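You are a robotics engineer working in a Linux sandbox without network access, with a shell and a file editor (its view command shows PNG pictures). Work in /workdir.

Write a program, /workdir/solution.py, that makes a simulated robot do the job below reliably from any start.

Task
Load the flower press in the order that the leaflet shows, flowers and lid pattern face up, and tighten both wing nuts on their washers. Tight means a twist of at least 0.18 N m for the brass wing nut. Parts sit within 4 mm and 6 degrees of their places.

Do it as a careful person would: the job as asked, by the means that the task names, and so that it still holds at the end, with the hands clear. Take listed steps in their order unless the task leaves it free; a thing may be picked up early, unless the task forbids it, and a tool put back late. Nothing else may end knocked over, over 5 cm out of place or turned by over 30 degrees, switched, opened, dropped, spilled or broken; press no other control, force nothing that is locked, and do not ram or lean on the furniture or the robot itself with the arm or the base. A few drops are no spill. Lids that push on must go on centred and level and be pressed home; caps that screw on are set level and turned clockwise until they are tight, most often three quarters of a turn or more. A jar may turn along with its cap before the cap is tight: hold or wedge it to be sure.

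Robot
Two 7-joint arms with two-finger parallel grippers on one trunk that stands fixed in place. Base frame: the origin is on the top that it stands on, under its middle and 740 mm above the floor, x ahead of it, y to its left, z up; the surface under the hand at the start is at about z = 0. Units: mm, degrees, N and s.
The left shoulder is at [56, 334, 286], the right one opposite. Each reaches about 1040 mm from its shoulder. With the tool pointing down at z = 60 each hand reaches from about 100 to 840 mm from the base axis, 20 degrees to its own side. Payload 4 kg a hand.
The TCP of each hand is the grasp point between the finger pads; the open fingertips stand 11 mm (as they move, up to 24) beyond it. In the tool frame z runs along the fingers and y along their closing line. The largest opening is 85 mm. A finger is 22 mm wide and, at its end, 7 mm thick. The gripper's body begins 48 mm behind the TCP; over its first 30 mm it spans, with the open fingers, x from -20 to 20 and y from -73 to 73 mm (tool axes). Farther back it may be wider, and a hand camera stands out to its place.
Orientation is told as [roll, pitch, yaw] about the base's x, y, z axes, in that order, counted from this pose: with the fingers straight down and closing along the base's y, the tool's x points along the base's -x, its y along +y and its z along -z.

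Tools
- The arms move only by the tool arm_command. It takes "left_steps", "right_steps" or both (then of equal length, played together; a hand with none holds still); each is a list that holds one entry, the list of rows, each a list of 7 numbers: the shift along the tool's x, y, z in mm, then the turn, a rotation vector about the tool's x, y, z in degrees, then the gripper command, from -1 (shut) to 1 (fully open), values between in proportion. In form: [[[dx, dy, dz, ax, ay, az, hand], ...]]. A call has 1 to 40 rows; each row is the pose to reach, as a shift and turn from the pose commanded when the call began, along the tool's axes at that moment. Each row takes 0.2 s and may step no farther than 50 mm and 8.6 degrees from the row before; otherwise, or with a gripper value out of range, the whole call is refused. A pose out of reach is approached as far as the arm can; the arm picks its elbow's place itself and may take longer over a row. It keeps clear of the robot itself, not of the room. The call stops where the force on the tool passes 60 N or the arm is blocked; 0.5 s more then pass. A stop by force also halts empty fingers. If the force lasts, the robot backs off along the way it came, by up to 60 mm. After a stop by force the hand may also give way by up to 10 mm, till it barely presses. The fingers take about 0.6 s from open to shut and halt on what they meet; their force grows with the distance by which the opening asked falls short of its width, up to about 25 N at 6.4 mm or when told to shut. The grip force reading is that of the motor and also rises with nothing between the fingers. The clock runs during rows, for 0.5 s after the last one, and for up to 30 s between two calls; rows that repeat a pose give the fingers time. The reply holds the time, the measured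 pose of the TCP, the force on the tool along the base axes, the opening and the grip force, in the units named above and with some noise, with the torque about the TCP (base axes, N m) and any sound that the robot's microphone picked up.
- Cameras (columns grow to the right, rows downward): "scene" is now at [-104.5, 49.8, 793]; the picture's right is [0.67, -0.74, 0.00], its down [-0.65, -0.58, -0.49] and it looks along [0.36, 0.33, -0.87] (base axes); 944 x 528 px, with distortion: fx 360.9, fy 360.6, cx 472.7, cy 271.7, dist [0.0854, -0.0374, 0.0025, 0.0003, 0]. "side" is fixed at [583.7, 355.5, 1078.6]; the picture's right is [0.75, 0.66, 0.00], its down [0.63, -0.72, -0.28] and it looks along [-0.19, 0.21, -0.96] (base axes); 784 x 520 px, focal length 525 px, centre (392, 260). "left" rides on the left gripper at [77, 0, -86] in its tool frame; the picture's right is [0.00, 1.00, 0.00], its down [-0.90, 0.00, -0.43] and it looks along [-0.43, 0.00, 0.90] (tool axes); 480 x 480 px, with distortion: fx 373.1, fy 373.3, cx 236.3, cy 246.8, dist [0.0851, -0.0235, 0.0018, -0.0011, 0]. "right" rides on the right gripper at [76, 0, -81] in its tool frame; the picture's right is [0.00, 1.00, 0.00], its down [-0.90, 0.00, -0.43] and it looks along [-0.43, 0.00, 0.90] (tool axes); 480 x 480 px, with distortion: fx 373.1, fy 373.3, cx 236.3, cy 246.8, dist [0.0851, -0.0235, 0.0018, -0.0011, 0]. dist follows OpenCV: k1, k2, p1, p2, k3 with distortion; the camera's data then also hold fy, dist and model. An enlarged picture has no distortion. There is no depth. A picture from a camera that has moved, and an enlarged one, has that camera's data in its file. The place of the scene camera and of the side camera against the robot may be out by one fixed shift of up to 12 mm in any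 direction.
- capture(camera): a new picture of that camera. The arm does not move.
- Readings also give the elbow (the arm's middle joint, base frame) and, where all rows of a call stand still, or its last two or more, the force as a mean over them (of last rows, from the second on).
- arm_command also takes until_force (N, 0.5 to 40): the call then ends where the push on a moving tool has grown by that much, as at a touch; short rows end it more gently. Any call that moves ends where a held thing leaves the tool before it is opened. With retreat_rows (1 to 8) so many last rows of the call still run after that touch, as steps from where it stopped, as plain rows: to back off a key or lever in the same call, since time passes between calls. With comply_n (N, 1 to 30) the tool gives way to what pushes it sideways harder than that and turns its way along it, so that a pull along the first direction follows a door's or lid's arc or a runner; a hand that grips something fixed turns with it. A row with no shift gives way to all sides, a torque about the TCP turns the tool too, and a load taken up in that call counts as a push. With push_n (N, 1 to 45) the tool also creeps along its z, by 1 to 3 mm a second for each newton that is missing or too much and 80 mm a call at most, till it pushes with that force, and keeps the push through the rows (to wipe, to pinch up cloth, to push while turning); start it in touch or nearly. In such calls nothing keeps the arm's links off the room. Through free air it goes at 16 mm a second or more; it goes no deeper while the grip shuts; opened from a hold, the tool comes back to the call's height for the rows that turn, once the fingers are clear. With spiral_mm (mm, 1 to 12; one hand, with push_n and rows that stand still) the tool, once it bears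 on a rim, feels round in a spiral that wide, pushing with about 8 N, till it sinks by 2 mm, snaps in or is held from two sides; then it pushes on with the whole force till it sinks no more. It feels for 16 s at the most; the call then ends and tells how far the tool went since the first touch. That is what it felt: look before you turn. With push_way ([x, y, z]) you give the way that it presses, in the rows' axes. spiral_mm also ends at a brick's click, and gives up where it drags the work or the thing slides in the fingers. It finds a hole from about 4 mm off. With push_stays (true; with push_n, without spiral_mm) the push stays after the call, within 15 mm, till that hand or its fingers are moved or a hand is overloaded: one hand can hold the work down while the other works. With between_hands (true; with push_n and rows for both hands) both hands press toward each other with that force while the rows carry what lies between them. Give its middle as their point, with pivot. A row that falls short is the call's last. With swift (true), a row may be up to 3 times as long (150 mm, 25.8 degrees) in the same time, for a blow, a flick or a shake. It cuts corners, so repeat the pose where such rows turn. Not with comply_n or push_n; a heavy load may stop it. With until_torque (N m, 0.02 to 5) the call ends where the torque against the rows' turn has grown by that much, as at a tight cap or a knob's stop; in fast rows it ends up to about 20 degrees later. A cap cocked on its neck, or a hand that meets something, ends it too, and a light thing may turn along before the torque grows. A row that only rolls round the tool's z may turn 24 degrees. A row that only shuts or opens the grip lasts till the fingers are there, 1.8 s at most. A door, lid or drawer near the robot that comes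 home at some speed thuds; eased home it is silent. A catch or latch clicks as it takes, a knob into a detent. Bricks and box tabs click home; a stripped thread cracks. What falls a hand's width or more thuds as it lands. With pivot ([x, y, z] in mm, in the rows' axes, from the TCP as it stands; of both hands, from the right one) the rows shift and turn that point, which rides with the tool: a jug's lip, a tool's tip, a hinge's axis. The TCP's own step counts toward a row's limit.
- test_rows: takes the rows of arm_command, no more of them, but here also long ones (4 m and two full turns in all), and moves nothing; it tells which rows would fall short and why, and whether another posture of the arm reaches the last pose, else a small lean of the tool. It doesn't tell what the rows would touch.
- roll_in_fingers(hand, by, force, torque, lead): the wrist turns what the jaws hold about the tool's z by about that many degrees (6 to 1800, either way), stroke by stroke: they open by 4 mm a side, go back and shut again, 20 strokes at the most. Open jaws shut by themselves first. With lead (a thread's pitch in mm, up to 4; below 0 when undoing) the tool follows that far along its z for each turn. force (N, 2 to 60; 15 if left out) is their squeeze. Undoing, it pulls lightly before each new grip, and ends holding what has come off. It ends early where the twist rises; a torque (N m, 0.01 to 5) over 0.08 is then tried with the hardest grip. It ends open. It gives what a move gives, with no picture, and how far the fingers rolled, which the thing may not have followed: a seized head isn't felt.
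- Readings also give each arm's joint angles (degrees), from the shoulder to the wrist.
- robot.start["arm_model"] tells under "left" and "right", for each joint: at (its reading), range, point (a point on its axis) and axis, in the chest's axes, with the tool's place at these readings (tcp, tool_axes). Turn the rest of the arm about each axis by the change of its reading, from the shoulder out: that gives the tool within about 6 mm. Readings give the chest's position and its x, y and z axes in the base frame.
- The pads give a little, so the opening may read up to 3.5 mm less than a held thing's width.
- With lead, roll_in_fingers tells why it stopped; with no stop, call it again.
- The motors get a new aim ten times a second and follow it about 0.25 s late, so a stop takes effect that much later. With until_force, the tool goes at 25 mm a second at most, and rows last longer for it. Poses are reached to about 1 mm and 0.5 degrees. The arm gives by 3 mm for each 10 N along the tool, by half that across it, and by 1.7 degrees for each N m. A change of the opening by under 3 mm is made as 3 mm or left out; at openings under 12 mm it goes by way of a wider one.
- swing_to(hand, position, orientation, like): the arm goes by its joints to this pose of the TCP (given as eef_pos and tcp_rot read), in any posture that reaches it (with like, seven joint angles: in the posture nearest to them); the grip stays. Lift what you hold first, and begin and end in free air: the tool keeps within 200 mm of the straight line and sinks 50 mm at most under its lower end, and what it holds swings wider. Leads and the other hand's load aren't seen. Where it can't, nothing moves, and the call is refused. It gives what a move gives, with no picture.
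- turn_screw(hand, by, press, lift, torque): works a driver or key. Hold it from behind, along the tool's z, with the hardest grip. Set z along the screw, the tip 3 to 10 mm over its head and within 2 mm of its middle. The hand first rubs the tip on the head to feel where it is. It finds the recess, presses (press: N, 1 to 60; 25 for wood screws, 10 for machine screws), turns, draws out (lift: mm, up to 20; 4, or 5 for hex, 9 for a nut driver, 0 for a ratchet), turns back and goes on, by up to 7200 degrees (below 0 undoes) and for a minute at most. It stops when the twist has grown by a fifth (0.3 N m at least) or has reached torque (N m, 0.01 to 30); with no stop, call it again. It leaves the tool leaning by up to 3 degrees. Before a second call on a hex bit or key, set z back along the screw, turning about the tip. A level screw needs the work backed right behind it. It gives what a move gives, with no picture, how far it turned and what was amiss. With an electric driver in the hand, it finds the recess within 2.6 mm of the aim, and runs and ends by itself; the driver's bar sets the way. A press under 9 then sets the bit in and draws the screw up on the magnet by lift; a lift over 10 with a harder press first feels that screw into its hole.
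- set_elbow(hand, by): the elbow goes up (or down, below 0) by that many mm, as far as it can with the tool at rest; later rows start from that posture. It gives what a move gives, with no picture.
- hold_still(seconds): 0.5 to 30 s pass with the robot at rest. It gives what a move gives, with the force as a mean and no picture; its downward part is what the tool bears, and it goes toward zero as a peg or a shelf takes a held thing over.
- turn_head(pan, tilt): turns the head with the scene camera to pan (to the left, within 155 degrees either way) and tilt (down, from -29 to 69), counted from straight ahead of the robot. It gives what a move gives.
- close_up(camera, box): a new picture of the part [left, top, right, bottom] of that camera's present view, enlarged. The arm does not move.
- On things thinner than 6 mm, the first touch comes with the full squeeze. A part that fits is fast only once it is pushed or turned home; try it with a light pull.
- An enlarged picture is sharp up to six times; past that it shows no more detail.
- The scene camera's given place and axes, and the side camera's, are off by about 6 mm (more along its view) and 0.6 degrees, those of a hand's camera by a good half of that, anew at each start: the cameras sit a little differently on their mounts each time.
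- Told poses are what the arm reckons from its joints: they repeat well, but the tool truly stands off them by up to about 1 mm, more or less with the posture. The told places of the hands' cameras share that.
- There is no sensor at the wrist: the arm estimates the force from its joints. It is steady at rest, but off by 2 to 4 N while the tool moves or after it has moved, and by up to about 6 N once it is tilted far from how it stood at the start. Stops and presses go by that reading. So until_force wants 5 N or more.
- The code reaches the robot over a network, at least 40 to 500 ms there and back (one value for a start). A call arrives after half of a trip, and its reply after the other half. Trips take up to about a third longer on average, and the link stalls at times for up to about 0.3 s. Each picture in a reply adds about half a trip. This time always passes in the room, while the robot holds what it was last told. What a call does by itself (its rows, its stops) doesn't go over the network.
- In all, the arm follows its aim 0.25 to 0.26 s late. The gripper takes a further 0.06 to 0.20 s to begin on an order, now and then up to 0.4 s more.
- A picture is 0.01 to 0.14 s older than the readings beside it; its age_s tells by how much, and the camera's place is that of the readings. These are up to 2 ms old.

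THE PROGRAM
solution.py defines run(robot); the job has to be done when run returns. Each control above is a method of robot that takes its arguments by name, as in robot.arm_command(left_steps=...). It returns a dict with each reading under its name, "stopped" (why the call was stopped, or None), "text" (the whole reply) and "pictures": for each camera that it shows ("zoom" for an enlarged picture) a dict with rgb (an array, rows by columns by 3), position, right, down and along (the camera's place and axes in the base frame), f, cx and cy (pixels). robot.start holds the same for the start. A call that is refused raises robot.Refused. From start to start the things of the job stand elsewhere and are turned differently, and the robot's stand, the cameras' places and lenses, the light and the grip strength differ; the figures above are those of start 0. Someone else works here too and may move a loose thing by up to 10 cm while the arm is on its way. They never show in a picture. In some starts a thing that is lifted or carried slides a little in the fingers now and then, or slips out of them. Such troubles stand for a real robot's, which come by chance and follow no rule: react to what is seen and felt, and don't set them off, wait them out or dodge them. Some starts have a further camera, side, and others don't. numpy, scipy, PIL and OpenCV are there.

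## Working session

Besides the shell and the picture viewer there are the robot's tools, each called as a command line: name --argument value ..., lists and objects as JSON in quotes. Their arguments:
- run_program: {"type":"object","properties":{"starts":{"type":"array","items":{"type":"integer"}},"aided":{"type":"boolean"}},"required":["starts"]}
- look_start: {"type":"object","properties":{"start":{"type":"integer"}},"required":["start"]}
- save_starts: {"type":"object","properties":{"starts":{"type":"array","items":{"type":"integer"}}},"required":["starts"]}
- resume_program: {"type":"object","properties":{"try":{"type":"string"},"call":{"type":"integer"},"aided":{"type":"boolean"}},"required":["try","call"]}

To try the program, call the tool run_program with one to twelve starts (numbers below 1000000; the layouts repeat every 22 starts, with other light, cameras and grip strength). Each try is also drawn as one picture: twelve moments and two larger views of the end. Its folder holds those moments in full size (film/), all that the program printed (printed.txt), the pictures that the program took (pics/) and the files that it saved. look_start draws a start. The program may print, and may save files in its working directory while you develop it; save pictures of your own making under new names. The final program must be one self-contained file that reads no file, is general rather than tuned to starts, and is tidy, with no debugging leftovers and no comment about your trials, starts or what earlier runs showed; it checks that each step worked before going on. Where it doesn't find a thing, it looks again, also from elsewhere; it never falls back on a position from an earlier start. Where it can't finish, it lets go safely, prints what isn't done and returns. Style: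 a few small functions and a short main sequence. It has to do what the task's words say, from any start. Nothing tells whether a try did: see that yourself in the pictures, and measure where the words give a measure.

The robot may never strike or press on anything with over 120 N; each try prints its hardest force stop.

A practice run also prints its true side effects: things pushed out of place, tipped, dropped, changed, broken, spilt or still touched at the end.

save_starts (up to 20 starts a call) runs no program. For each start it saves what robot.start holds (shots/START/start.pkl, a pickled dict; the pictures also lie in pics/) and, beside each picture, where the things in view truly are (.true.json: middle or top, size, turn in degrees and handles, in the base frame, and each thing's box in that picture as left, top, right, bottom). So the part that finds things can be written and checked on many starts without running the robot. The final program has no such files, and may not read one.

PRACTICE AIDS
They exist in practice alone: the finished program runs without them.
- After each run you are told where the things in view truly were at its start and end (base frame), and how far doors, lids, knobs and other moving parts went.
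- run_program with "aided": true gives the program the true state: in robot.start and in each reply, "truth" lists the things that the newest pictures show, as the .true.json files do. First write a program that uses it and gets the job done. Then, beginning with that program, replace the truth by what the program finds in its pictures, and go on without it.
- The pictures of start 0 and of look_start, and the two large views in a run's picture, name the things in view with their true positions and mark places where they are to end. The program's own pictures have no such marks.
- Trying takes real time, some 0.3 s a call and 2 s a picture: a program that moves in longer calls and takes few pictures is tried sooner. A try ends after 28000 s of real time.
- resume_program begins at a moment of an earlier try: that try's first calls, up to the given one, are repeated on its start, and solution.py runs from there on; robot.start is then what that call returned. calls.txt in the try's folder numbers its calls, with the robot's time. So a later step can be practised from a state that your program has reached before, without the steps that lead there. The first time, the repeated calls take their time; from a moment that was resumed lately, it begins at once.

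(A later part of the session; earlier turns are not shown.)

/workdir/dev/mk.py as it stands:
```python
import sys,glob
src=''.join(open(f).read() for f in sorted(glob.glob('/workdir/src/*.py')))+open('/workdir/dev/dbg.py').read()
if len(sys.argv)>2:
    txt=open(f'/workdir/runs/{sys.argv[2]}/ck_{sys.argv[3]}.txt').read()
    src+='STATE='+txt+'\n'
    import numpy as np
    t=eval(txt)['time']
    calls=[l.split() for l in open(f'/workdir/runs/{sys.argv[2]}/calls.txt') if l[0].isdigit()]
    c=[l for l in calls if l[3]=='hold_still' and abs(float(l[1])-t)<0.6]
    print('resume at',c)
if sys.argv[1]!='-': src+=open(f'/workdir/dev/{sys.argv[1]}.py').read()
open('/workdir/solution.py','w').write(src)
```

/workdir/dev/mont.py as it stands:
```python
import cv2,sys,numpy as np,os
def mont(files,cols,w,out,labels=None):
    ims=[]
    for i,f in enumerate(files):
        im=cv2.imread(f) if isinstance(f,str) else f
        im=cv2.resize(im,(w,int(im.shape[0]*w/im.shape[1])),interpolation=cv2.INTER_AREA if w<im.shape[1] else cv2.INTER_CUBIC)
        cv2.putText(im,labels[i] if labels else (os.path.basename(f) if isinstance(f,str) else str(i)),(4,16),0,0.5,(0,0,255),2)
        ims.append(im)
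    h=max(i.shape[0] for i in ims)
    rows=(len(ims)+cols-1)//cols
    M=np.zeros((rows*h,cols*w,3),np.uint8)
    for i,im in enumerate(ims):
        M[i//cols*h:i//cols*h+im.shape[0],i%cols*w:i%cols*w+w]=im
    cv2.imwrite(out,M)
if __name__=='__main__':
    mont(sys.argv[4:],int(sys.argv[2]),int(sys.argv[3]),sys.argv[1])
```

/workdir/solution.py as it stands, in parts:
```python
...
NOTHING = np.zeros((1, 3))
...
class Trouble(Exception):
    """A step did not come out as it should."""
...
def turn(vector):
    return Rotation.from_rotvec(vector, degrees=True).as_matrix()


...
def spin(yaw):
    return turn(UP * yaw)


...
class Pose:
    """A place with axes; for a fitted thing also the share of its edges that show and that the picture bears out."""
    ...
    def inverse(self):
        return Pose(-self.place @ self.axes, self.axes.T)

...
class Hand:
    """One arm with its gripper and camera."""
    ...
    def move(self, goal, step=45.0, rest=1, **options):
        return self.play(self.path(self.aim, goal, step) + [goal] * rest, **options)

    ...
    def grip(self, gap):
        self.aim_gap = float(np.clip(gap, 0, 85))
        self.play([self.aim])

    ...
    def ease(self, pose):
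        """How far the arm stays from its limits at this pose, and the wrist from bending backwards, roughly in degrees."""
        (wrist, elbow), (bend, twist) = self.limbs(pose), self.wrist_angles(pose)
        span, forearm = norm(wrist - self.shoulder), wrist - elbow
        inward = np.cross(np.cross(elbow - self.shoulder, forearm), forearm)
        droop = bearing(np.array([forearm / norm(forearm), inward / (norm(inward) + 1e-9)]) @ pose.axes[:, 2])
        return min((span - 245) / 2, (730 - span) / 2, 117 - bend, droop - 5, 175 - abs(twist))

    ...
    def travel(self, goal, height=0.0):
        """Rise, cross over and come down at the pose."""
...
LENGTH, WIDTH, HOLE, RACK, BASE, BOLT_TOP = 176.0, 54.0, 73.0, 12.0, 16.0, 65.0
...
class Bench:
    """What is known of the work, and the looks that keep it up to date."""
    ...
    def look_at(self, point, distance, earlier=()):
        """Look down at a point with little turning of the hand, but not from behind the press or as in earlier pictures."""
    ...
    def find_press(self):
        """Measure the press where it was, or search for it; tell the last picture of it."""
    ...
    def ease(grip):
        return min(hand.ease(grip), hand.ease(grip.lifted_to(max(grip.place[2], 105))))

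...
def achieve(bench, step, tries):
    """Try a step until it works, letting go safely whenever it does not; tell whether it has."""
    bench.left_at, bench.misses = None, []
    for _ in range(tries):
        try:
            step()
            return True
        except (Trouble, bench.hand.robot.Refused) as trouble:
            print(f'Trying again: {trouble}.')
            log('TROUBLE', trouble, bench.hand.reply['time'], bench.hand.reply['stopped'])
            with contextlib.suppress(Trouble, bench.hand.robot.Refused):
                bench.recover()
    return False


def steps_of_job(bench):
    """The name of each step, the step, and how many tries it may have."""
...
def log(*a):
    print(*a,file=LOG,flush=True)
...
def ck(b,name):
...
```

resume_program --try "051_start62" --call 119

```text
start 62: the program crashed; ended at 398 s after 45 calls; force stops 0; side effects: none; picture: runs/053_start62/film.png
truly, at the start (base frame, mm): flower press base middle [420.0, 508.0, 33.0], turned 180.0 degrees; corrugated card layer middle [633.0, 672.0, 14.0], turned -175.0 degrees; blue daisy blotter middle [215.0, 493.0, 14.0], turned 179.0 degrees; corrugated card layer middle [216.0, 576.0, 14.0], turned 179.0 degrees; cream fern blotter middle [639.0, 590.0, 14.0], turned -175.0 degrees; corrugated card layer middle [646.0, 507.0, 14.0], turned -175.0 degrees; pink viola blotter middle [218.0, 659.0, 14.0], turned 179.0 degrees; corrugated card layer middle [213.0, 410.0, 14.0], turned 179.0 degrees; wooden press lid middle [653.0, 424.0, 17.0], turned -175.0 degrees; steel washer middle [454.0, 379.0, 16.0], turned 178.0 degrees; steel washer middle [404.0, 381.0, 16.0], turned 178.0 degrees; brass wing nut middle [473.0, 447.0, 6.0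], turned 149.0 degrees; brass wing nut middle [471.0, 595.0, 6.0], turned -68.0 degrees; flower press leaflet middle [457.0, 209.0, 133.0], turned 173.0 degrees; white tray middle [580.0, -35.0, 12.0], turned 0.0 degrees; ribbed drying rack middle [643.0, 548.0, 6.0], turned -175.0 degrees
truly, at the end (base frame, mm): flower press base middle [420.0, 507.0, 33.0], turned -180.0 degrees; corrugated card layer middle [422.0, 441.0, 11.0], turned -177.0 degrees; blue daisy blotter middle [420.0, 505.0, 22.0], turned -180.0 degrees; corrugated card layer middle [216.0, 576.0, 14.0], turned 179.0 degrees; cream fern blotter middle [639.0, 590.0, 14.0], turned -175.0 degrees; corrugated card layer middle [419.0, 506.0, 18.0], turned -180.0 degrees; pink viola blotter middle [218.0, 659.0, 14.0], turned 179.0 degrees; corrugated card layer middle [213.0, 410.0, 14.0], turned 179.0 degrees; wooden press lid middle [653.0, 424.0, 17.0], turned -175.0 degrees; steel washer middle [454.0, 379.0, 16.0], turned 178.0 degrees; steel washer middle [404.0, 381.0, 16.0], turned 178.0 degrees; brass wing nut middle [473.0, 447.0, 6.0], turned 150.0 degrees; brass wing nut middle [471.0, 595.0, 6.0], turned -68.0 degrees; hardware block middle [429.0, 380.0, 8.0], turned 178.0 degrees; ribbed drying rack middle [215.0, 535.0, 6.0], turned 179.0 degrees; flower press leaflet middle [457.0, 209.0, 133.0], turned 173.0 degrees
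Traceback (most recent call last):
  File "solution.py", line 1737, in run
    load_layer(b,'card'); log('DONE',b.hand.reply['time'])
    ~~~~~~~~~~^^^^^^^^^^
  File "solution.py", line 1144, in load_layer
    thread_layer(bench, thickness)
    ~~~~~~~~~~~~^^^^^^^^^^^^^^^^^^
  File "solution.py", line 1103, in thread_layer
    hand.travel(tool_at(BOLT_TOP + 15, flip))
    ~~~~~~~~~~~^^^^^^^^^^^^^^^^^^^^^^^^^^^^^^
  File "solution.py", line 317, in travel
    expect(not self.play(rows + self.crossing(start, over) + [over] * 2), 'the arm was stopped on its way')
               ~~~~~~~~~^^^^^^^^^^^^^^^^^^^^^^^^^^^^^^^^^^^^^^^^^^^^^^^^
  File "solution.py", line 226, in play
    raise Trouble('the part has slipped out of the fingers')
<run_path>.Trouble: the part has slipped out of the fingers
```

```bash
cd /workdir; cut -c1-220 runs/053_start62/log.txt; fs=$(ls runs/053_start62/pics/*.png | grep -v zoom | grep -v '/000' | sort -t/ -k4 -n); python dev/mont.py view/a.png 5 320 $fs
```

```text
edge? ['[418.71 517.47  49.9 ] ypr[ 0.23  0.03 89.83] s0.96/1.00']
face [418.72 515.27  49.9 ] ypr[ 0.23  0.03 89.83] s0.00/0.00 card
fallen [-1.2   7.09 49.9 ] ypr[ 0.01  0.03 89.83] s0.00/0.00 0.0 0 4
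lay down [418.72 515.27  49.9 ] ypr[ 0.23  0.03 89.83] s0.00/0.00 9.957041244006787 9.327148982137203
284s at grip [412.3 517.6  86.1] [-179.9   14.7    0.1] err [ 0.05 -0.77  0.17] gap 24.6 F [-1.2  0.9  1.6] T [-0.13 -0.16 -0.06] q [-40  26  -6 126 -19  16  52]  
285s gripped [412.3 517.6  86. ] [-179.9   14.7    0.1] err [ 0.05 -0.77  0.07] gap 4.3 F [-1.3  0.7  1.5] T [-0.1  -0.18 -0.05] q [-40  26  -6 126 -19  16  52]  
293s on slope [625.6 682.5  62.8] [-165.1   11.2   41.1] err [-0.05 -0.54 -0.67] gap 4.3 F [-1.8  0.8  1.2] T [ 0.   -0.18  0.25] q [-51  78 -10  28 -30  91  41]  
edge? ['[565.46 727.29  24.9 ] ypr[ 0.15 -0.03 99.64] s0.67/0.96']
fallen [213.05 162.1   15.57] ypr[-173.79    0.21   -0.73] s0.00/0.00 0.96 1 4
cramp -8.7 0 False
layer card [632.77 670.84  16.45] ypr[-173.48    0.17    0.07] s0.97/1.00 card (0, 0, 0)
386s at grip [633.2 671.2  31. ] [-173.6    0.2    0.1] err [ 1.24 -0.8  -0.17] gap 67.9 F [0.6 0.9 2.2] T [-0.16 -0.01  0.06] q [-25  64  15  50 -15  67  32]  
388s gripped [633.1 671.3  31.3] [-173.5    0.2    0.1] err [ 1.14 -0.7   0.13] gap 53.8 F [0.1 1.  1.7] T [-0.22 -0.08  0.03] q [-25  64  15  50 -15  67  32]  
held [-0.02 -0.71  0.2 ] ypr[ 0.03 -0.11 -0.2 ] 0.94 0.55 53.8 6 0 0
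bolts [419.87 506.54  -0.03] ypr[0.22 0.   0.  ] s0.00/0.00 [np.float64(0.92), np.float64(0.88)] 145.98
```

View /workdir/view/a.png

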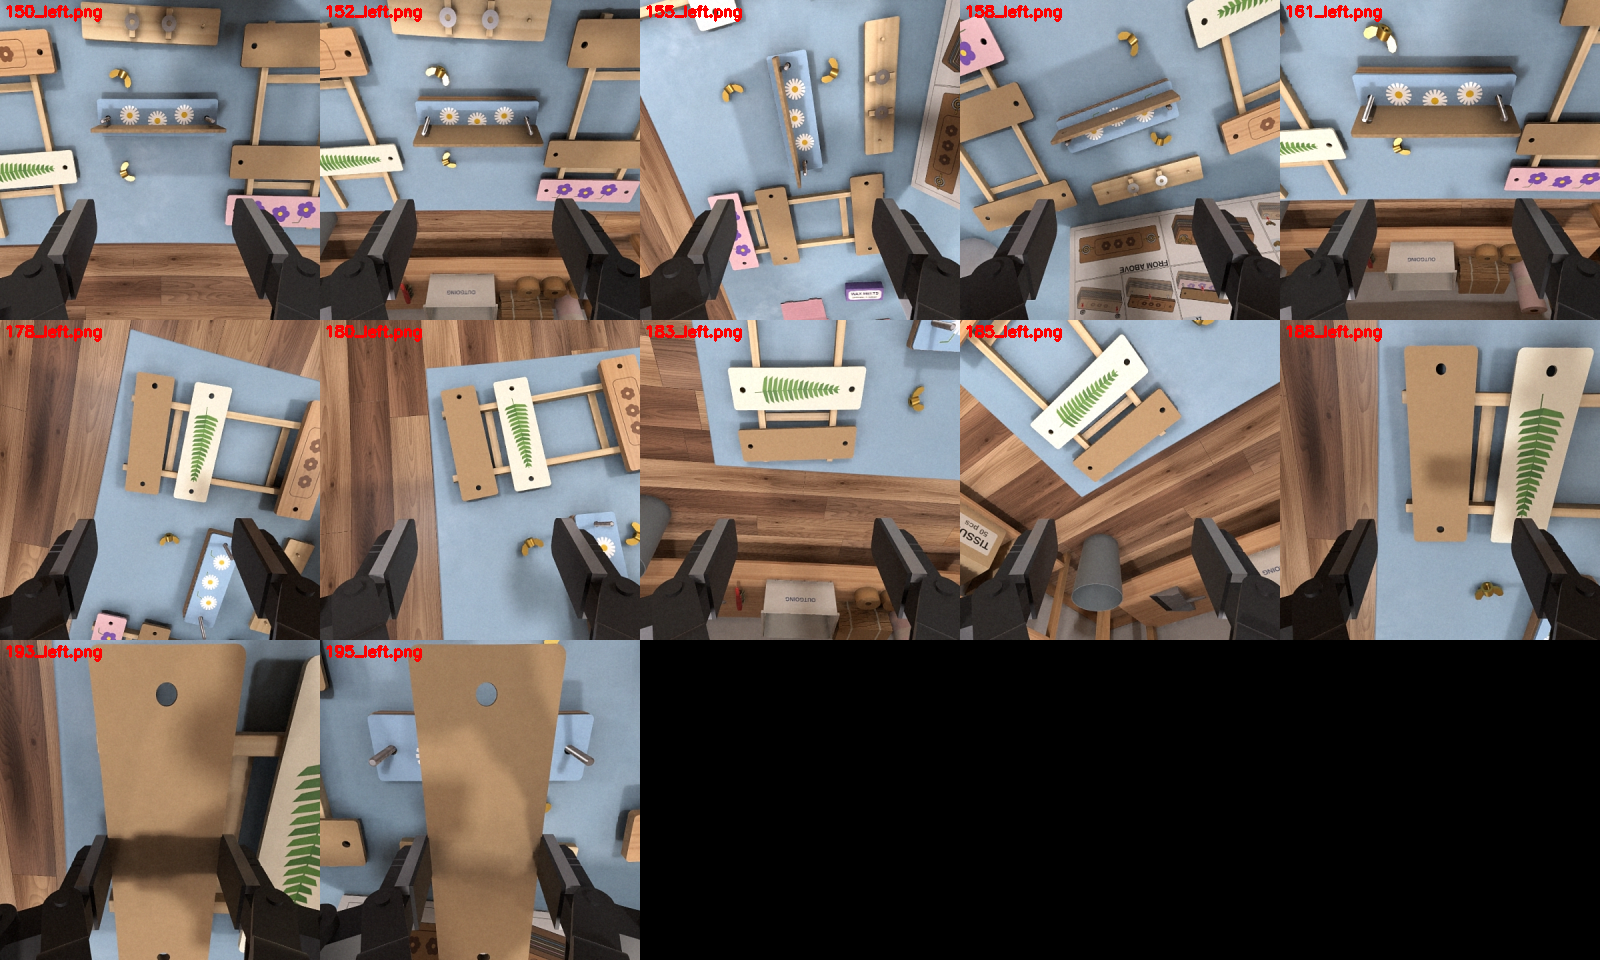

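```bash
cd /workdir; cat > dev/x17.py <<'E'
import zlib
_thread=thread_layer
DROP=[False]
def thread_layer(bench,thickness):
    if not DROP[0]: return _thread(bench,thickness)
    DROP[0]=False; hand=bench.hand; R=bench.rng
    off=[R.uniform(-3,3),R.choice([-1,1])*R.uniform(2,9),0]; up=R.uniform(2,10); roll=R.uniform(-4,4)
    def tool_at(height,flip): return bench.press@Pose(np.add(off,[0,0,height+thickness]),spin(flip)@turn([roll,0,0]))@bench.held.inverse()
    bench.find_press()
    flip=max((0,180),key=lambda flip:min(hand.ease(tool_at(z,flip)) for z in (bench.top,BOLT_TOP+15)))
    hand.travel(tool_at(BOLT_TOP+15,flip)); hand.move(tool_at(BOLT_TOP+up,flip),step=10)
    log('INJECT',np.array(off),round(up,1),round(roll,1))
    hand.grip(76); hand.burden=NOTHING
    raise Trouble('injected')
def run(robot):
    side = 'left' if robot.start['pictures']['scene']['along'][1] > 0 else 'right'
    bench = Bench(Hand(robot, side)); bench.rng=np.random.default_rng(zlib.crc32(robot.start['pictures']['scene']['rgb'].tobytes()))
    steps = steps_of_job(bench)
    while steps:
        n=steps[0][0]
        if 'washer' in n: break
        DROP[0]='layer' in n
        if not achieve(bench, *steps[0][1:]): break
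        log('DONE', steps[0][0], bench.hand.reply['time'])
        steps.pop(0)
        ck(bench, f'left{len(steps)}')
    bench.look_at(bench.press.place,380)
E
python dev/mk.py x17; sed -i "s/            print(f'Trying again: {trouble}.')/            pass/" solution.py; python -c "import ast;ast.parse(open('solution.py').read())"
```

```text
(no output)
```

run_program --starts '[0,3,6,9,13,20]'

```text
start 0: the program ran to its end; ended at 1125 s after 333 calls; force stops 0; side effects: none; picture: runs/054_start0/film.png
truly, at the start (base frame, mm): flower press base middle [422.0, 599.0, 33.0], turned 111.0 degrees; corrugated card layer middle [643.0, 649.0, 14.0], turned -176.0 degrees; blue daisy blotter middle [179.0, 503.0, 14.0], turned 175.0 degrees; corrugated card layer middle [185.0, 586.0, 14.0], turned 175.0 degrees; cream fern blotter middle [648.0, 566.0, 14.0], turned -176.0 degrees; corrugated card layer middle [653.0, 483.0, 14.0], turned -176.0 degrees; pink viola blotter middle [192.0, 669.0, 14.0], turned 175.0 degrees; corrugated card layer middle [172.0, 421.0, 14.0], turned 175.0 degrees; wooden press lid middle [658.0, 400.0, 17.0], turned -176.0 degrees; steel washer middle [457.0, 402.0, 16.0], turned 170.0 degrees; steel washer middle [408.0, 411.0, 16.0], turned 170.0 degrees; brass wing nut middle [350.0, 379.0, 6.0], turned -67.0 degrees; brass wing nut middle [342.0, 650.0, 6.0], turned 93.0 degrees; flower press leaflet middle [451.0, 209.0, 133.0], turned 173.0 degrees; ribbed drying rack middle [182.0, 545.0, 6.0], turned 175.0 degrees; white tray middle [580.0, -35.0, 12.0], turned 0.0 degrees
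truly, at the end (base frame, mm): flower press base middle [439.0, 536.0, 33.0], turned 107.0 degrees; corrugated card layer middle [643.0, 649.0, 14.0], turned -176.0 degrees; blue daisy blotter middle [487.0, 549.0, 12.0], turned -72.0 degrees; corrugated card layer middle [185.0, 586.0, 14.0], turned 175.0 degrees; cream fern blotter middle [646.0, 566.0, 14.0], turned -177.0 degrees; corrugated card layer middle [440.0, 537.0, 18.0], turned -73.0 degrees; pink viola blotter middle [192.0, 669.0, 14.0], turned 175.0 degrees; corrugated card layer middle [172.0, 421.0, 14.0], turned 175.0 degrees; wooden press lid middle [659.0, 400.0, 17.0], turned -177.0 degrees; steel washer middle [457.0, 402.0, 16.0], turned 170.0 degrees; steel washer middle [408.0, 411.0, 16.0], turned 170.0 degrees; brass wing nut middle [350.0, 379.0, 6.0], turned -67.0 degrees; brass wing nut middle [342.0, 650.0, 6.0], turned 93.0 degrees; hardware block middle [433.0, 407.0, 8.0], turned 170.0 degrees; flower press leaflet middle [451.0, 209.0, 133.0], turned 173.0 degrees; ribbed drying rack middle [182.0, 545.0, 6.0], turned 175.0 degrees

start 3: the program ran to its end; ended at 2142 s after 651 calls; force stops 0; side effects: none; picture: runs/054_start3/film.png
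truly, at the start (base frame, mm): flower press base middle [432.0, 474.0, 33.0], turned -175.0 degrees; corrugated card layer middle [641.0, 669.0, 14.0], turned -175.0 degrees; blue daisy blotter middle [173.0, 494.0, 14.0], turned -179.0 degrees; corrugated card layer middle [171.0, 577.0, 14.0], turned -179.0 degrees; cream fern blotter middle [648.0, 586.0, 14.0], turned -175.0 degrees; corrugated card layer middle [655.0, 503.0, 14.0], turned -175.0 degrees; pink viola blotter middle [170.0, 660.0, 14.0], turned -179.0 degrees; corrugated card layer middle [175.0, 411.0, 14.0], turned -179.0 degrees; wooden press lid middle [662.0, 421.0, 17.0], turned -175.0 degrees; steel washer middle [445.0, 402.0, 16.0], turned -180.0 degrees; steel washer middle [395.0, 402.0, 16.0], turned -180.0 degrees; brass wing nut middle [339.0, 628.0, 6.0], turned 121.0 degrees; brass wing nut middle [406.0, 374.0, 8.0], turned -178.0 degrees; flower press leaflet middle [484.0, 226.0, 133.0], turned 175.0 degrees; pressing block middle [290.0, -200.0, 18.0], turned 20.0 degrees; white tray middle [580.0, -35.0, 12.0], turned 0.0 degrees
truly, at the end (base frame, mm): flower press base middle [433.0, 472.0, 33.0], turned -175.0 degrees; corrugated card layer middle [432.0, 473.0, 25.0], turned 4.0 degrees; blue daisy blotter middle [433.0, 472.0, 21.0], turned -175.0 degrees; corrugated card layer middle [433.0, 473.0, 33.0], turned -175.0 degrees; cream fern blotter middle [433.0, 473.0, 29.0], turned 5.0 degrees; corrugated card layer middle [433.0, 471.0, 18.0], turned -175.0 degrees; pink viola blotter middle [435.0, 430.0, 30.0], turned -176.0 degrees; corrugated card layer middle [175.0, 411.0, 14.0], turned -179.0 degrees; wooden press lid middle [662.0, 421.0, 17.0], turned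 -175.0 degrees; steel washer middle [445.0, 401.0, 16.0], turned -180.0 degrees; steel washer middle [395.0, 402.0, 16.0], turned 180.0 degrees; brass wing nut middle [339.0, 628.0, 6.0], turned 121.0 degrees; brass wing nut middle [406.0, 374.0, 8.0], turned -178.0 degrees; hardware block middle [420.0, 402.0, 8.0], turned -180.0 degrees; flower press leaflet middle [484.0, 226.0, 133.0], turned 175.0 degrees; pressing block middle [290.0, -200.0, 18.0], turned 20.0 degrees
truly, parts that move: pink mailer left inner wall turns from 90 (shut) to 0 (open) degrees: 0 at the start, 0 to 0 on the way, 0 at the end; pink mailer left wall top turns from 90 (shut) to 0 (open) degrees: 0 at the start, 0 to 0 on the way, 0 at the end

start 6: the program ran to its end; ended at 1302 s after 359 calls; force stops 0; side effects: none; picture: runs/054_start6/film.png
truly, at the start (base frame, mm): flower press base middle [407.0, 576.0, 33.0], turned 26.0 degrees; corrugated card layer middle [655.0, 653.0, 14.0], turned 178.0 degrees; blue daisy blotter middle [197.0, 476.0, 14.0], turned -176.0 degrees; corrugated card layer middle [191.0, 559.0, 14.0], turned -176.0 degrees; cream fern blotter middle [652.0, 571.0, 14.0], turned 178.0 degrees; corrugated card layer middle [649.0, 488.0, 14.0], turned 178.0 degrees; pink viola blotter middle [185.0, 642.0, 14.0], turned -176.0 degrees; corrugated card layer middle [203.0, 393.0, 14.0], turned -176.0 degrees; wooden press lid middle [646.0, 405.0, 17.0], turned 178.0 degrees; steel washer middle [442.0, 373.0, 16.0], turned -178.0 degrees; steel washer middle [392.0, 372.0, 16.0], turned -178.0 degrees; brass wing nut middle [346.0, 681.0, 6.0], turned 143.0 degrees; brass wing nut middle [408.0, 471.0, 6.0], turned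 -153.0 degrees; flower press leaflet middle [355.0, 213.0, 133.0], turned -177.0 degrees; white tray middle [580.0, -35.0, 12.0], turned 0.0 degrees; pressing block middle [290.0, -200.0, 18.0], turned 20.0 degrees
truly, at the end (base frame, mm): flower press base middle [391.0, 602.0, 33.0], turned 10.0 degrees; corrugated card layer middle [655.0, 653.0, 14.0], turned 178.0 degrees; blue daisy blotter middle [379.0, 650.0, 12.0], turned -170.0 degrees; corrugated card layer middle [191.0, 559.0, 14.0], turned -176.0 degrees; cream fern blotter middle [652.0, 571.0, 14.0], turned 178.0 degrees; corrugated card layer middle [391.0, 602.0, 18.0], turned -170.0 degrees; pink viola blotter middle [185.0, 642.0, 14.0], turned -176.0 degrees; corrugated card layer middle [203.0, 393.0, 14.0], turned -176.0 degrees; wooden press lid middle [646.0, 405.0, 17.0], turned 178.0 degrees; steel washer middle [442.0, 373.0, 16.0], turned -178.0 degrees; steel washer middle [392.0, 372.0, 16.0], turned -178.0 degrees; brass wing nut middle [346.0, 681.0, 6.0], turned 143.0 degrees; brass wing nut middle [408.0, 471.0, 6.0], turned -153.0 degrees; flower press leaflet middle [355.0, 213.0, 133.0], turned -177.0 degrees; white tray middle [580.0, -35.0, 12.0], turned 0.0 degrees; ribbed drying rack middle [194.0, 518.0, 6.0], turned -176.0 degrees

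start 9: the program ran to its end; ended at 1174 s after 342 calls; force stops 0; side effects: none; picture: runs/054_start9/film.png
truly, at the start (base frame, mm): flower press base middle [585.0, -569.0, 33.0], turned 52.0 degrees; corrugated card layer middle [709.0, -804.0, 14.0], turned 92.0 degrees; blue daisy blotter middle [536.0, -344.0, 14.0], turned 89.0 degrees; corrugated card layer middle [619.0, -345.0, 14.0], turned 89.0 degrees; cream fern blotter middle [626.0, -807.0, 14.0], turned 92.0 degrees; corrugated card layer middle [543.0, -810.0, 14.0], turned 92.0 degrees; pink viola blotter middle [702.0, -346.0, 14.0], turned 89.0 degrees; corrugated card layer middle [453.0, -342.0, 14.0], turned 89.0 degrees; wooden press lid middle [460.0, -813.0, 17.0], turned 92.0 degrees; steel washer middle [452.0, -597.0, 16.0], turned 95.0 degrees; steel washer middle [447.0, -547.0, 16.0], turned 95.0 degrees; brass wing nut middle [456.0, -644.0, 17.0], turned 95.0 degrees; brass wing nut middle [762.0, -382.0, 6.0], turned 18.0 degrees; pink mailer left lid wing middle [452.0, -26.0, 2.0], turned to 0.0 degrees (shut 90.0, open 0.0); pink mailer left back ear middle [536.0, -33.0, 2.0], turned to 0.0 degrees (shut 90.0, open 0.0); pink mailer lid middle [452.0, 80.0, 2.0], turned to -0.0 degrees (shut 90.0, open 0.0)
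truly, at the end (base frame, mm): flower press base middle [565.0, -549.0, 33.0], turned 70.0 degrees; corrugated card layer middle [564.0, -549.0, 18.0], turned -110.0 degrees; blue daisy blotter middle [611.0, -564.0, 12.0], turned 70.0 degrees; corrugated card layer middle [619.0, -345.0, 14.0], turned 89.0 degrees; cream fern blotter middle [626.0, -807.0, 14.0], turned 92.0 degrees; corrugated card layer middle [543.0, -810.0, 14.0], turned 92.0 degrees; pink viola blotter middle [702.0, -346.0, 14.0], turned 89.0 degrees; corrugated card layer middle [453.0, -342.0, 14.0], turned 89.0 degrees; wooden press lid middle [460.0, -813.0, 17.0], turned 92.0 degrees; steel washer middle [452.0, -597.0, 16.0], turned 95.0 degrees; steel washer middle [447.0, -547.0, 16.0], turned 95.0 degrees; brass wing nut middle [456.0, -644.0, 17.0], turned 95.0 degrees; brass wing nut middle [762.0, -382.0, 6.0], turned 18.0 degrees; pink mailer left lid wing middle [452.0, -26.0, 2.0], turned to 0.0 degrees (shut 90.0, open 0.0); pink mailer left back ear middle [536.0, -33.0, 2.0], turned to 0.0 degrees (shut 90.0, open 0.0); pink mailer lid middle [452.0, 80.0, 2.0], turned to -0.0 degrees (shut 90.0, open 0.0)
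truly, parts that move: pink mailer left lid wing turns from 90 (shut) to 0 (open) degrees: 0 at the start, 0 to 0 on the way, 0 at the end; pink mailer left back ear turns from 90 (shut) to 0 (open) degrees: 0 at the start, 0 to 0 on the way, 0 at the end; pink mailer lid turns from 90 (shut) to 0 (open) degrees: -0 at the start, -0 to -0 on the way, -0 at the end

start 13: the program ran to its end; ended at 1234 s after 343 calls; force stops 0; side effects: none; picture: runs/054_start13/film.png
truly, at the start (base frame, mm): flower press base middle [403.0, 606.0, 33.0], turned 44.0 degrees; corrugated card layer middle [632.0, 664.0, 14.0], turned -174.0 degrees; blue daisy blotter middle [173.0, 513.0, 14.0], turned -177.0 degrees; corrugated card layer middle [168.0, 595.0, 14.0], turned -177.0 degrees; cream fern blotter middle [641.0, 582.0, 14.0], turned -174.0 degrees; corrugated card layer middle [649.0, 499.0, 14.0], turned -174.0 degrees; pink viola blotter middle [163.0, 678.0, 14.0], turned -177.0 degrees; corrugated card layer middle [178.0, 430.0, 14.0], turned -177.0 degrees; wooden press lid middle [657.0, 416.0, 17.0], turned -174.0 degrees; steel washer middle [466.0, 397.0, 16.0], turned -176.0 degrees; steel washer middle [416.0, 394.0, 16.0], turned -176.0 degrees; brass wing nut middle [475.0, 491.0, 6.0], turned -55.0 degrees; brass wing nut middle [517.0, 559.0, 6.0], turned 90.0 degrees; flower press leaflet middle [401.0, 232.0, 133.0], turned -178.0 degrees; pink mailer left front ear middle [-117.0, 654.0, 2.0], turned to -0.0 degrees (shut 90.0, open 0.0); white tray middle [580.0, -35.0, 12.0], turned 0.0 degrees
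truly, at the end (base frame, mm): flower press base middle [380.0, 626.0, 33.0], turned 27.0 degrees; corrugated card layer middle [632.0, 664.0, 14.0], turned -174.0 degrees; blue daisy blotter middle [359.0, 668.0, 13.0], turned -153.0 degrees; corrugated card layer middle [168.0, 595.0, 14.0], turned -177.0 degrees; cream fern blotter middle [641.0, 582.0, 14.0], turned -174.0 degrees; corrugated card layer middle [380.0, 626.0, 18.0], turned -153.0 degrees; pink viola blotter middle [163.0, 678.0, 14.0], turned -177.0 degrees; corrugated card layer middle [178.0, 430.0, 14.0], turned -177.0 degrees; wooden press lid middle [657.0, 416.0, 17.0], turned -174.0 degrees; steel washer middle [466.0, 397.0, 16.0], turned -176.0 degrees; steel washer middle [416.0, 394.0, 16.0], turned -176.0 degrees; brass wing nut middle [475.0, 491.0, 6.0], turned -55.0 degrees; brass wing nut middle [517.0, 559.0, 6.0], turned 90.0 degrees; flower press leaflet middle [401.0, 232.0, 133.0], turned -178.0 degrees; ribbed drying rack middle [170.0, 554.0, 6.0], turned -177.0 degrees; hardware block middle [441.0, 395.0, 8.0], turned -176.0 degrees
truly, parts that move: pink mailer left front ear turns from 90 (shut) to 0 (open) degrees: -0 at the start, -0 to -0 on the way, -0 at the end; pink mailer left inner wall turns from 90 (shut) to 0 (open) degrees: 0 at the start, 0 to 0 on the way, 0 at the end

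start 20: the program ran to its end; ended at 1229 s after 351 calls; force stops 0; side effects: none; picture: runs/054_start20/film.png
truly, at the start (base frame, mm): flower press base middle [430.0, 541.0, 33.0], turned -60.0 degrees; corrugated card layer middle [654.0, 613.0, 14.0], turned 175.0 degrees; blue daisy blotter middle [202.0, 479.0, 14.0], turned -177.0 degrees; corrugated card layer middle [199.0, 562.0, 14.0], turned -177.0 degrees; cream fern blotter middle [647.0, 530.0, 14.0], turned 175.0 degrees; corrugated card layer middle [641.0, 448.0, 14.0], turned 175.0 degrees; pink viola blotter middle [195.0, 645.0, 14.0], turned -177.0 degrees; corrugated card layer middle [206.0, 396.0, 14.0], turned -177.0 degrees; wooden press lid middle [634.0, 365.0, 17.0], turned 175.0 degrees; steel washer middle [441.0, 381.0, 16.0], turned -179.0 degrees; steel washer middle [391.0, 380.0, 16.0], turned -179.0 degrees; brass wing nut middle [401.0, 673.0, 6.0], turned -141.0 degrees; brass wing nut middle [531.0, 617.0, 6.0], turned -96.0 degrees; flower press leaflet middle [540.0, 216.0, 133.0], turned -180.0 degrees; white tray middle [580.0, -35.0, 12.0], turned 0.0 degrees; hardware block middle [416.0, 380.0, 8.0], turned -179.0 degrees
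truly, at the end (base frame, mm): flower press base middle [364.0, 517.0, 33.0], turned -60.0 degrees; corrugated card layer middle [654.0, 613.0, 14.0], turned 175.0 degrees; blue daisy blotter middle [328.0, 493.0, 20.0], turned 117.0 degrees; corrugated card layer middle [199.0, 562.0, 14.0], turned -177.0 degrees; cream fern blotter middle [647.0, 530.0, 14.0], turned 175.0 degrees; corrugated card layer middle [365.0, 517.0, 18.0], turned -60.0 degrees; pink viola blotter middle [195.0, 645.0, 14.0], turned -177.0 degrees; corrugated card layer middle [206.0, 396.0, 14.0], turned -177.0 degrees; wooden press lid middle [634.0, 365.0, 17.0], turned 175.0 degrees; steel washer middle [441.0, 381.0, 16.0], turned -179.0 degrees; steel washer middle [391.0, 380.0, 16.0], turned -179.0 degrees; brass wing nut middle [401.0, 673.0, 6.0], turned -142.0 degrees; brass wing nut middle [531.0, 617.0, 6.0], turned -96.0 degrees; flower press leaflet middle [540.0, 216.0, 133.0], turned -180.0 degrees; ribbed drying rack middle [201.0, 521.0, 6.0], turned -177.0 degrees; hardware block middle [416.0, 380.0, 8.0], turned -179.0 degrees
```

```bash
cd /workdir; cp old/final_run051.py solution.py; for s in 0 3 6 9 13 20; do echo == $s; grep -E "INJECT|^fallen|DONE|TROUBLE|lay down|^face|^room|^shove" runs/054_start$s/log.txt | cut -c1-120 | awk '!(/^fallen None/ && n++>0)' | head -24; done; fs=""; for s in 0 3 6 9 13 20; do f=$(ls runs/054_start$s/pics/*.png | grep -v zoom | sort -t/ -k4 -n | tail -1); fs="$fs $f"; done; python dev/mont.py view/a.png 3 480 $fs
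```

```text
== 0
DONE find the press 33.4
INJECT [-2.62 -7.64  0.  ] 6.4 1.5
TROUBLE injected 67.1 None
fallen [-0.6   0.57 13.81] ypr[-0.24 -1.83 -7.35] s0.00/0.00 0.86 2 2
shove [100.34 -14.84  27.1 ] ypr[-90.24   0.   180.  ] s0.00/0.00 [-65.     0.27   0.  ]
fallen [-26.75 -79.85   3.18] ypr[ 2.56  1.05 -0.51] s0.00/0.00 0.98 1 2
DONE load layer 1 (card) 177.9
INJECT [-2.37 -2.4   0.  ] 3.4 -0.7
TROUBLE injected 202.8 None
fallen None None 0 4
TROUBLE not all that is needed can be seen 318.0 None
TROUBLE not all that is needed can be seen 426.5 None
TROUBLE not all that is needed can be seen 540.9 None
TROUBLE not all that is needed can be seen 651.9 None
TROUBLE not all that is needed can be seen 766.1 None
TROUBLE not all that is needed can be seen 881.7 None
TROUBLE not all that is needed can be seen 999.2 None
TROUBLE not all that is needed can be seen 1118.4 None
== 3
DONE find the press 44.5
INJECT [ 0.27 -8.05  0.  ] 5.5 -1.6
TROUBLE injected 83.7 None
fallen [ -0.12 -41.91  21.21] ypr[-0.62  0.15 -1.13] s0.00/0.00 0.92 1 2
DONE load layer 1 (card) 149.6
INJECT [1.13 2.28 0.  ] 7.2 0.8
TROUBLE injected 190.5 None
fallen [ 0.26  0.38 21.7 ] ypr[ 0.07  0.01 -1.94] s0.00/0.00 0.97 1 2
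DONE load layer 2 (daisy) 222.8
INJECT [2.99 6.31 0.  ] 8.4 2.6
TROUBLE injected 252.6 None
fallen [ 3.53 11.6  48.28] ypr[ -1.5    0.32 -66.56] s0.00/0.00 0.79 1 4
lay down [435.26 485.37  48.33] ypr[-176.08   -0.32   66.56] s0.00/0.00 5.679094183159336 12.0
fallen [224.39 173.02  17.26] ypr[-177.73   -0.11   -0.61] s0.00/0.00 0.94 1 4
DONE load layer 3 (card) 460.1
INJECT [0.13 7.67 0.  ] 8.2 -3.6
TROUBLE injected 489.6 None
face [431.67 479.87  51.54] ypr[  4.51  -0.1  113.54] s0.00/0.00 card
face [431.45 482.61  52.74] ypr[  4.51  -0.1  -66.46] s0.00/0.00 fern
fallen [-0.41 10.79 52.55] ypr[ -0.03  -0.1  -66.46] s0.00/0.00 0.0 0 4
lay down [431.45 482.61  52.74] ypr[-175.49    0.1    66.46] s0.00/0.00 5.774229824190087 12.0
fallen [220.85  95.06  12.82] ypr[-177.57    0.49   -3.38] s0.00/0.00 0.89 1 2
DONE load layer 4 (fern) 738.4
INJECT [ 2.8  -6.12  0.  ] 7.5 -0.4
== 6
DONE find the press 48.7
INJECT [-0.97 -4.12  0.  ] 5.3 -1.7
TROUBLE injected 88.1 None
fallen [ -1.44 -44.38  12.23] ypr[-0.1   0.1  20.39] s0.00/0.00 0.98 2 2
room [ 0. 50.  0.] 37 0 42
fallen [  9.49 -66.74  12.37] ypr[17.13 -2.78  9.17] s0.00/0.00 0.98 1 2
DONE load layer 1 (card) 208.7
INJECT [-2.48  5.38  0.  ] 4.4 -2.1
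TROUBLE injected 251.9 None
fallen None None 0 4
TROUBLE not all that is needed can be seen 366.0 None
TROUBLE not all that is needed can be seen 512.3 None
TROUBLE not all that is needed can be seen 625.9 None
TROUBLE not all that is needed can be seen 768.1 None
TROUBLE not all that is needed can be seen 886.3 None
TROUBLE not all that is needed can be seen 1031.2 None
TROUBLE not all that is needed can be seen 1152.8 None
TROUBLE not all that is needed can be seen 1293.6 None
== 9
DONE find the press 38.0
INJECT [ 1.5  -7.54  0.  ] 8.8 3.9
TROUBLE injected 79.6 None
fallen [  0.03 -43.82  13.55] ypr[ 0.1  -0.03 21.58] s0.00/0.00 0.98 1 2
room [ 0. 50.  0.] 37 0 42
fallen [-10.98 -66.64  11.63] ypr[-16.76   2.94   8.42] s0.00/0.00 0.89 1 2
DONE load layer 1 (card) 209.0
INJECT [-0.55 -6.56  0.  ] 9.6 1.6
TROUBLE injected 247.1 None
fallen None None 0 4
TROUBLE not all that is needed can be seen 367.4 None
TROUBLE not all that is needed can be seen 478.8 None
TROUBLE not all that is needed can be seen 594.5 None
TROUBLE not all that is needed can be seen 701.3 None
TROUBLE not all that is needed can be seen 818.8 None
TROUBLE not all that is needed can be seen 930.6 None
TROUBLE not all that is needed can be seen 1048.4 None
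TROUBLE not all that is needed can be seen 1164.5 None
== 13
DONE find the press 46.3
INJECT [-1.98 -3.53  0.  ] 3.6 -1.3
TROUBLE injected 83.1 None
fallen [ -1.29 -44.21  15.58] ypr[-0.14  0.29 22.82] s0.00/0.00 0.81 1 2
room [ 0. 50.  0.] 37 0 42
fallen [  8.42 -65.68  12.23] ypr[17.06 -2.92  9.32] s0.00/0.00 0.89 1 2
DONE load layer 1 (card) 199.3
INJECT [0.66 4.   0.  ] 5.4 0.2
TROUBLE injected 239.8 None
fallen None None 0 4
TROUBLE not all that is needed can be seen 357.9 None
TROUBLE not all that is needed can be seen 481.2 None
TROUBLE not all that is needed can be seen 603.9 None
TROUBLE not all that is needed can be seen 726.6 None
TROUBLE not all that is needed can be seen 851.9 None
TROUBLE not all that is needed can be seen 978.1 None
TROUBLE not all that is needed can be seen 1103.4 None
TROUBLE not all that is needed can be seen 1226.4 None
== 20
DONE find the press 31.0
INJECT [ 1.18 -4.68  0.  ] 2.6 -1.4
TROUBLE injected 68.1 None
fallen [  2.83 -48.12  11.14] ypr[ 3.56 -2.24 17.03] s0.00/0.00 0.91 2 2
room [32.5  56.29  0.  ] 36 0 46
fallen [ -4.93 -54.07   8.68] ypr[ 0.68 -1.01 17.96] s0.00/0.00 0.91 1 2
room [-12.94  48.3    0.  ] 37 0 49
fallen [  7.76 -81.39  10.5 ] ypr[18.83 -3.51  6.67] s0.00/0.00 0.92 1 2
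DONE load layer 1 (card) 228.4
INJECT [-0.39  5.25  0.  ] 9.5 -1.5
TROUBLE injected 265.4 None
fallen None None 0 4
TROUBLE not all that is needed can be seen 382.7 None
TROUBLE not all that is needed can be seen 505.2 None
TROUBLE not all that is needed can be seen 627.5 None
TROUBLE not all that is needed can be seen 744.0 None
TROUBLE not all that is needed can be seen 864.8 None
TROUBLE not all that is needed can be seen 984.3 None
TROUBLE not all that is needed can be seen 1105.8 None
TROUBLE not all that is needed can be seen 1221.1 None
```

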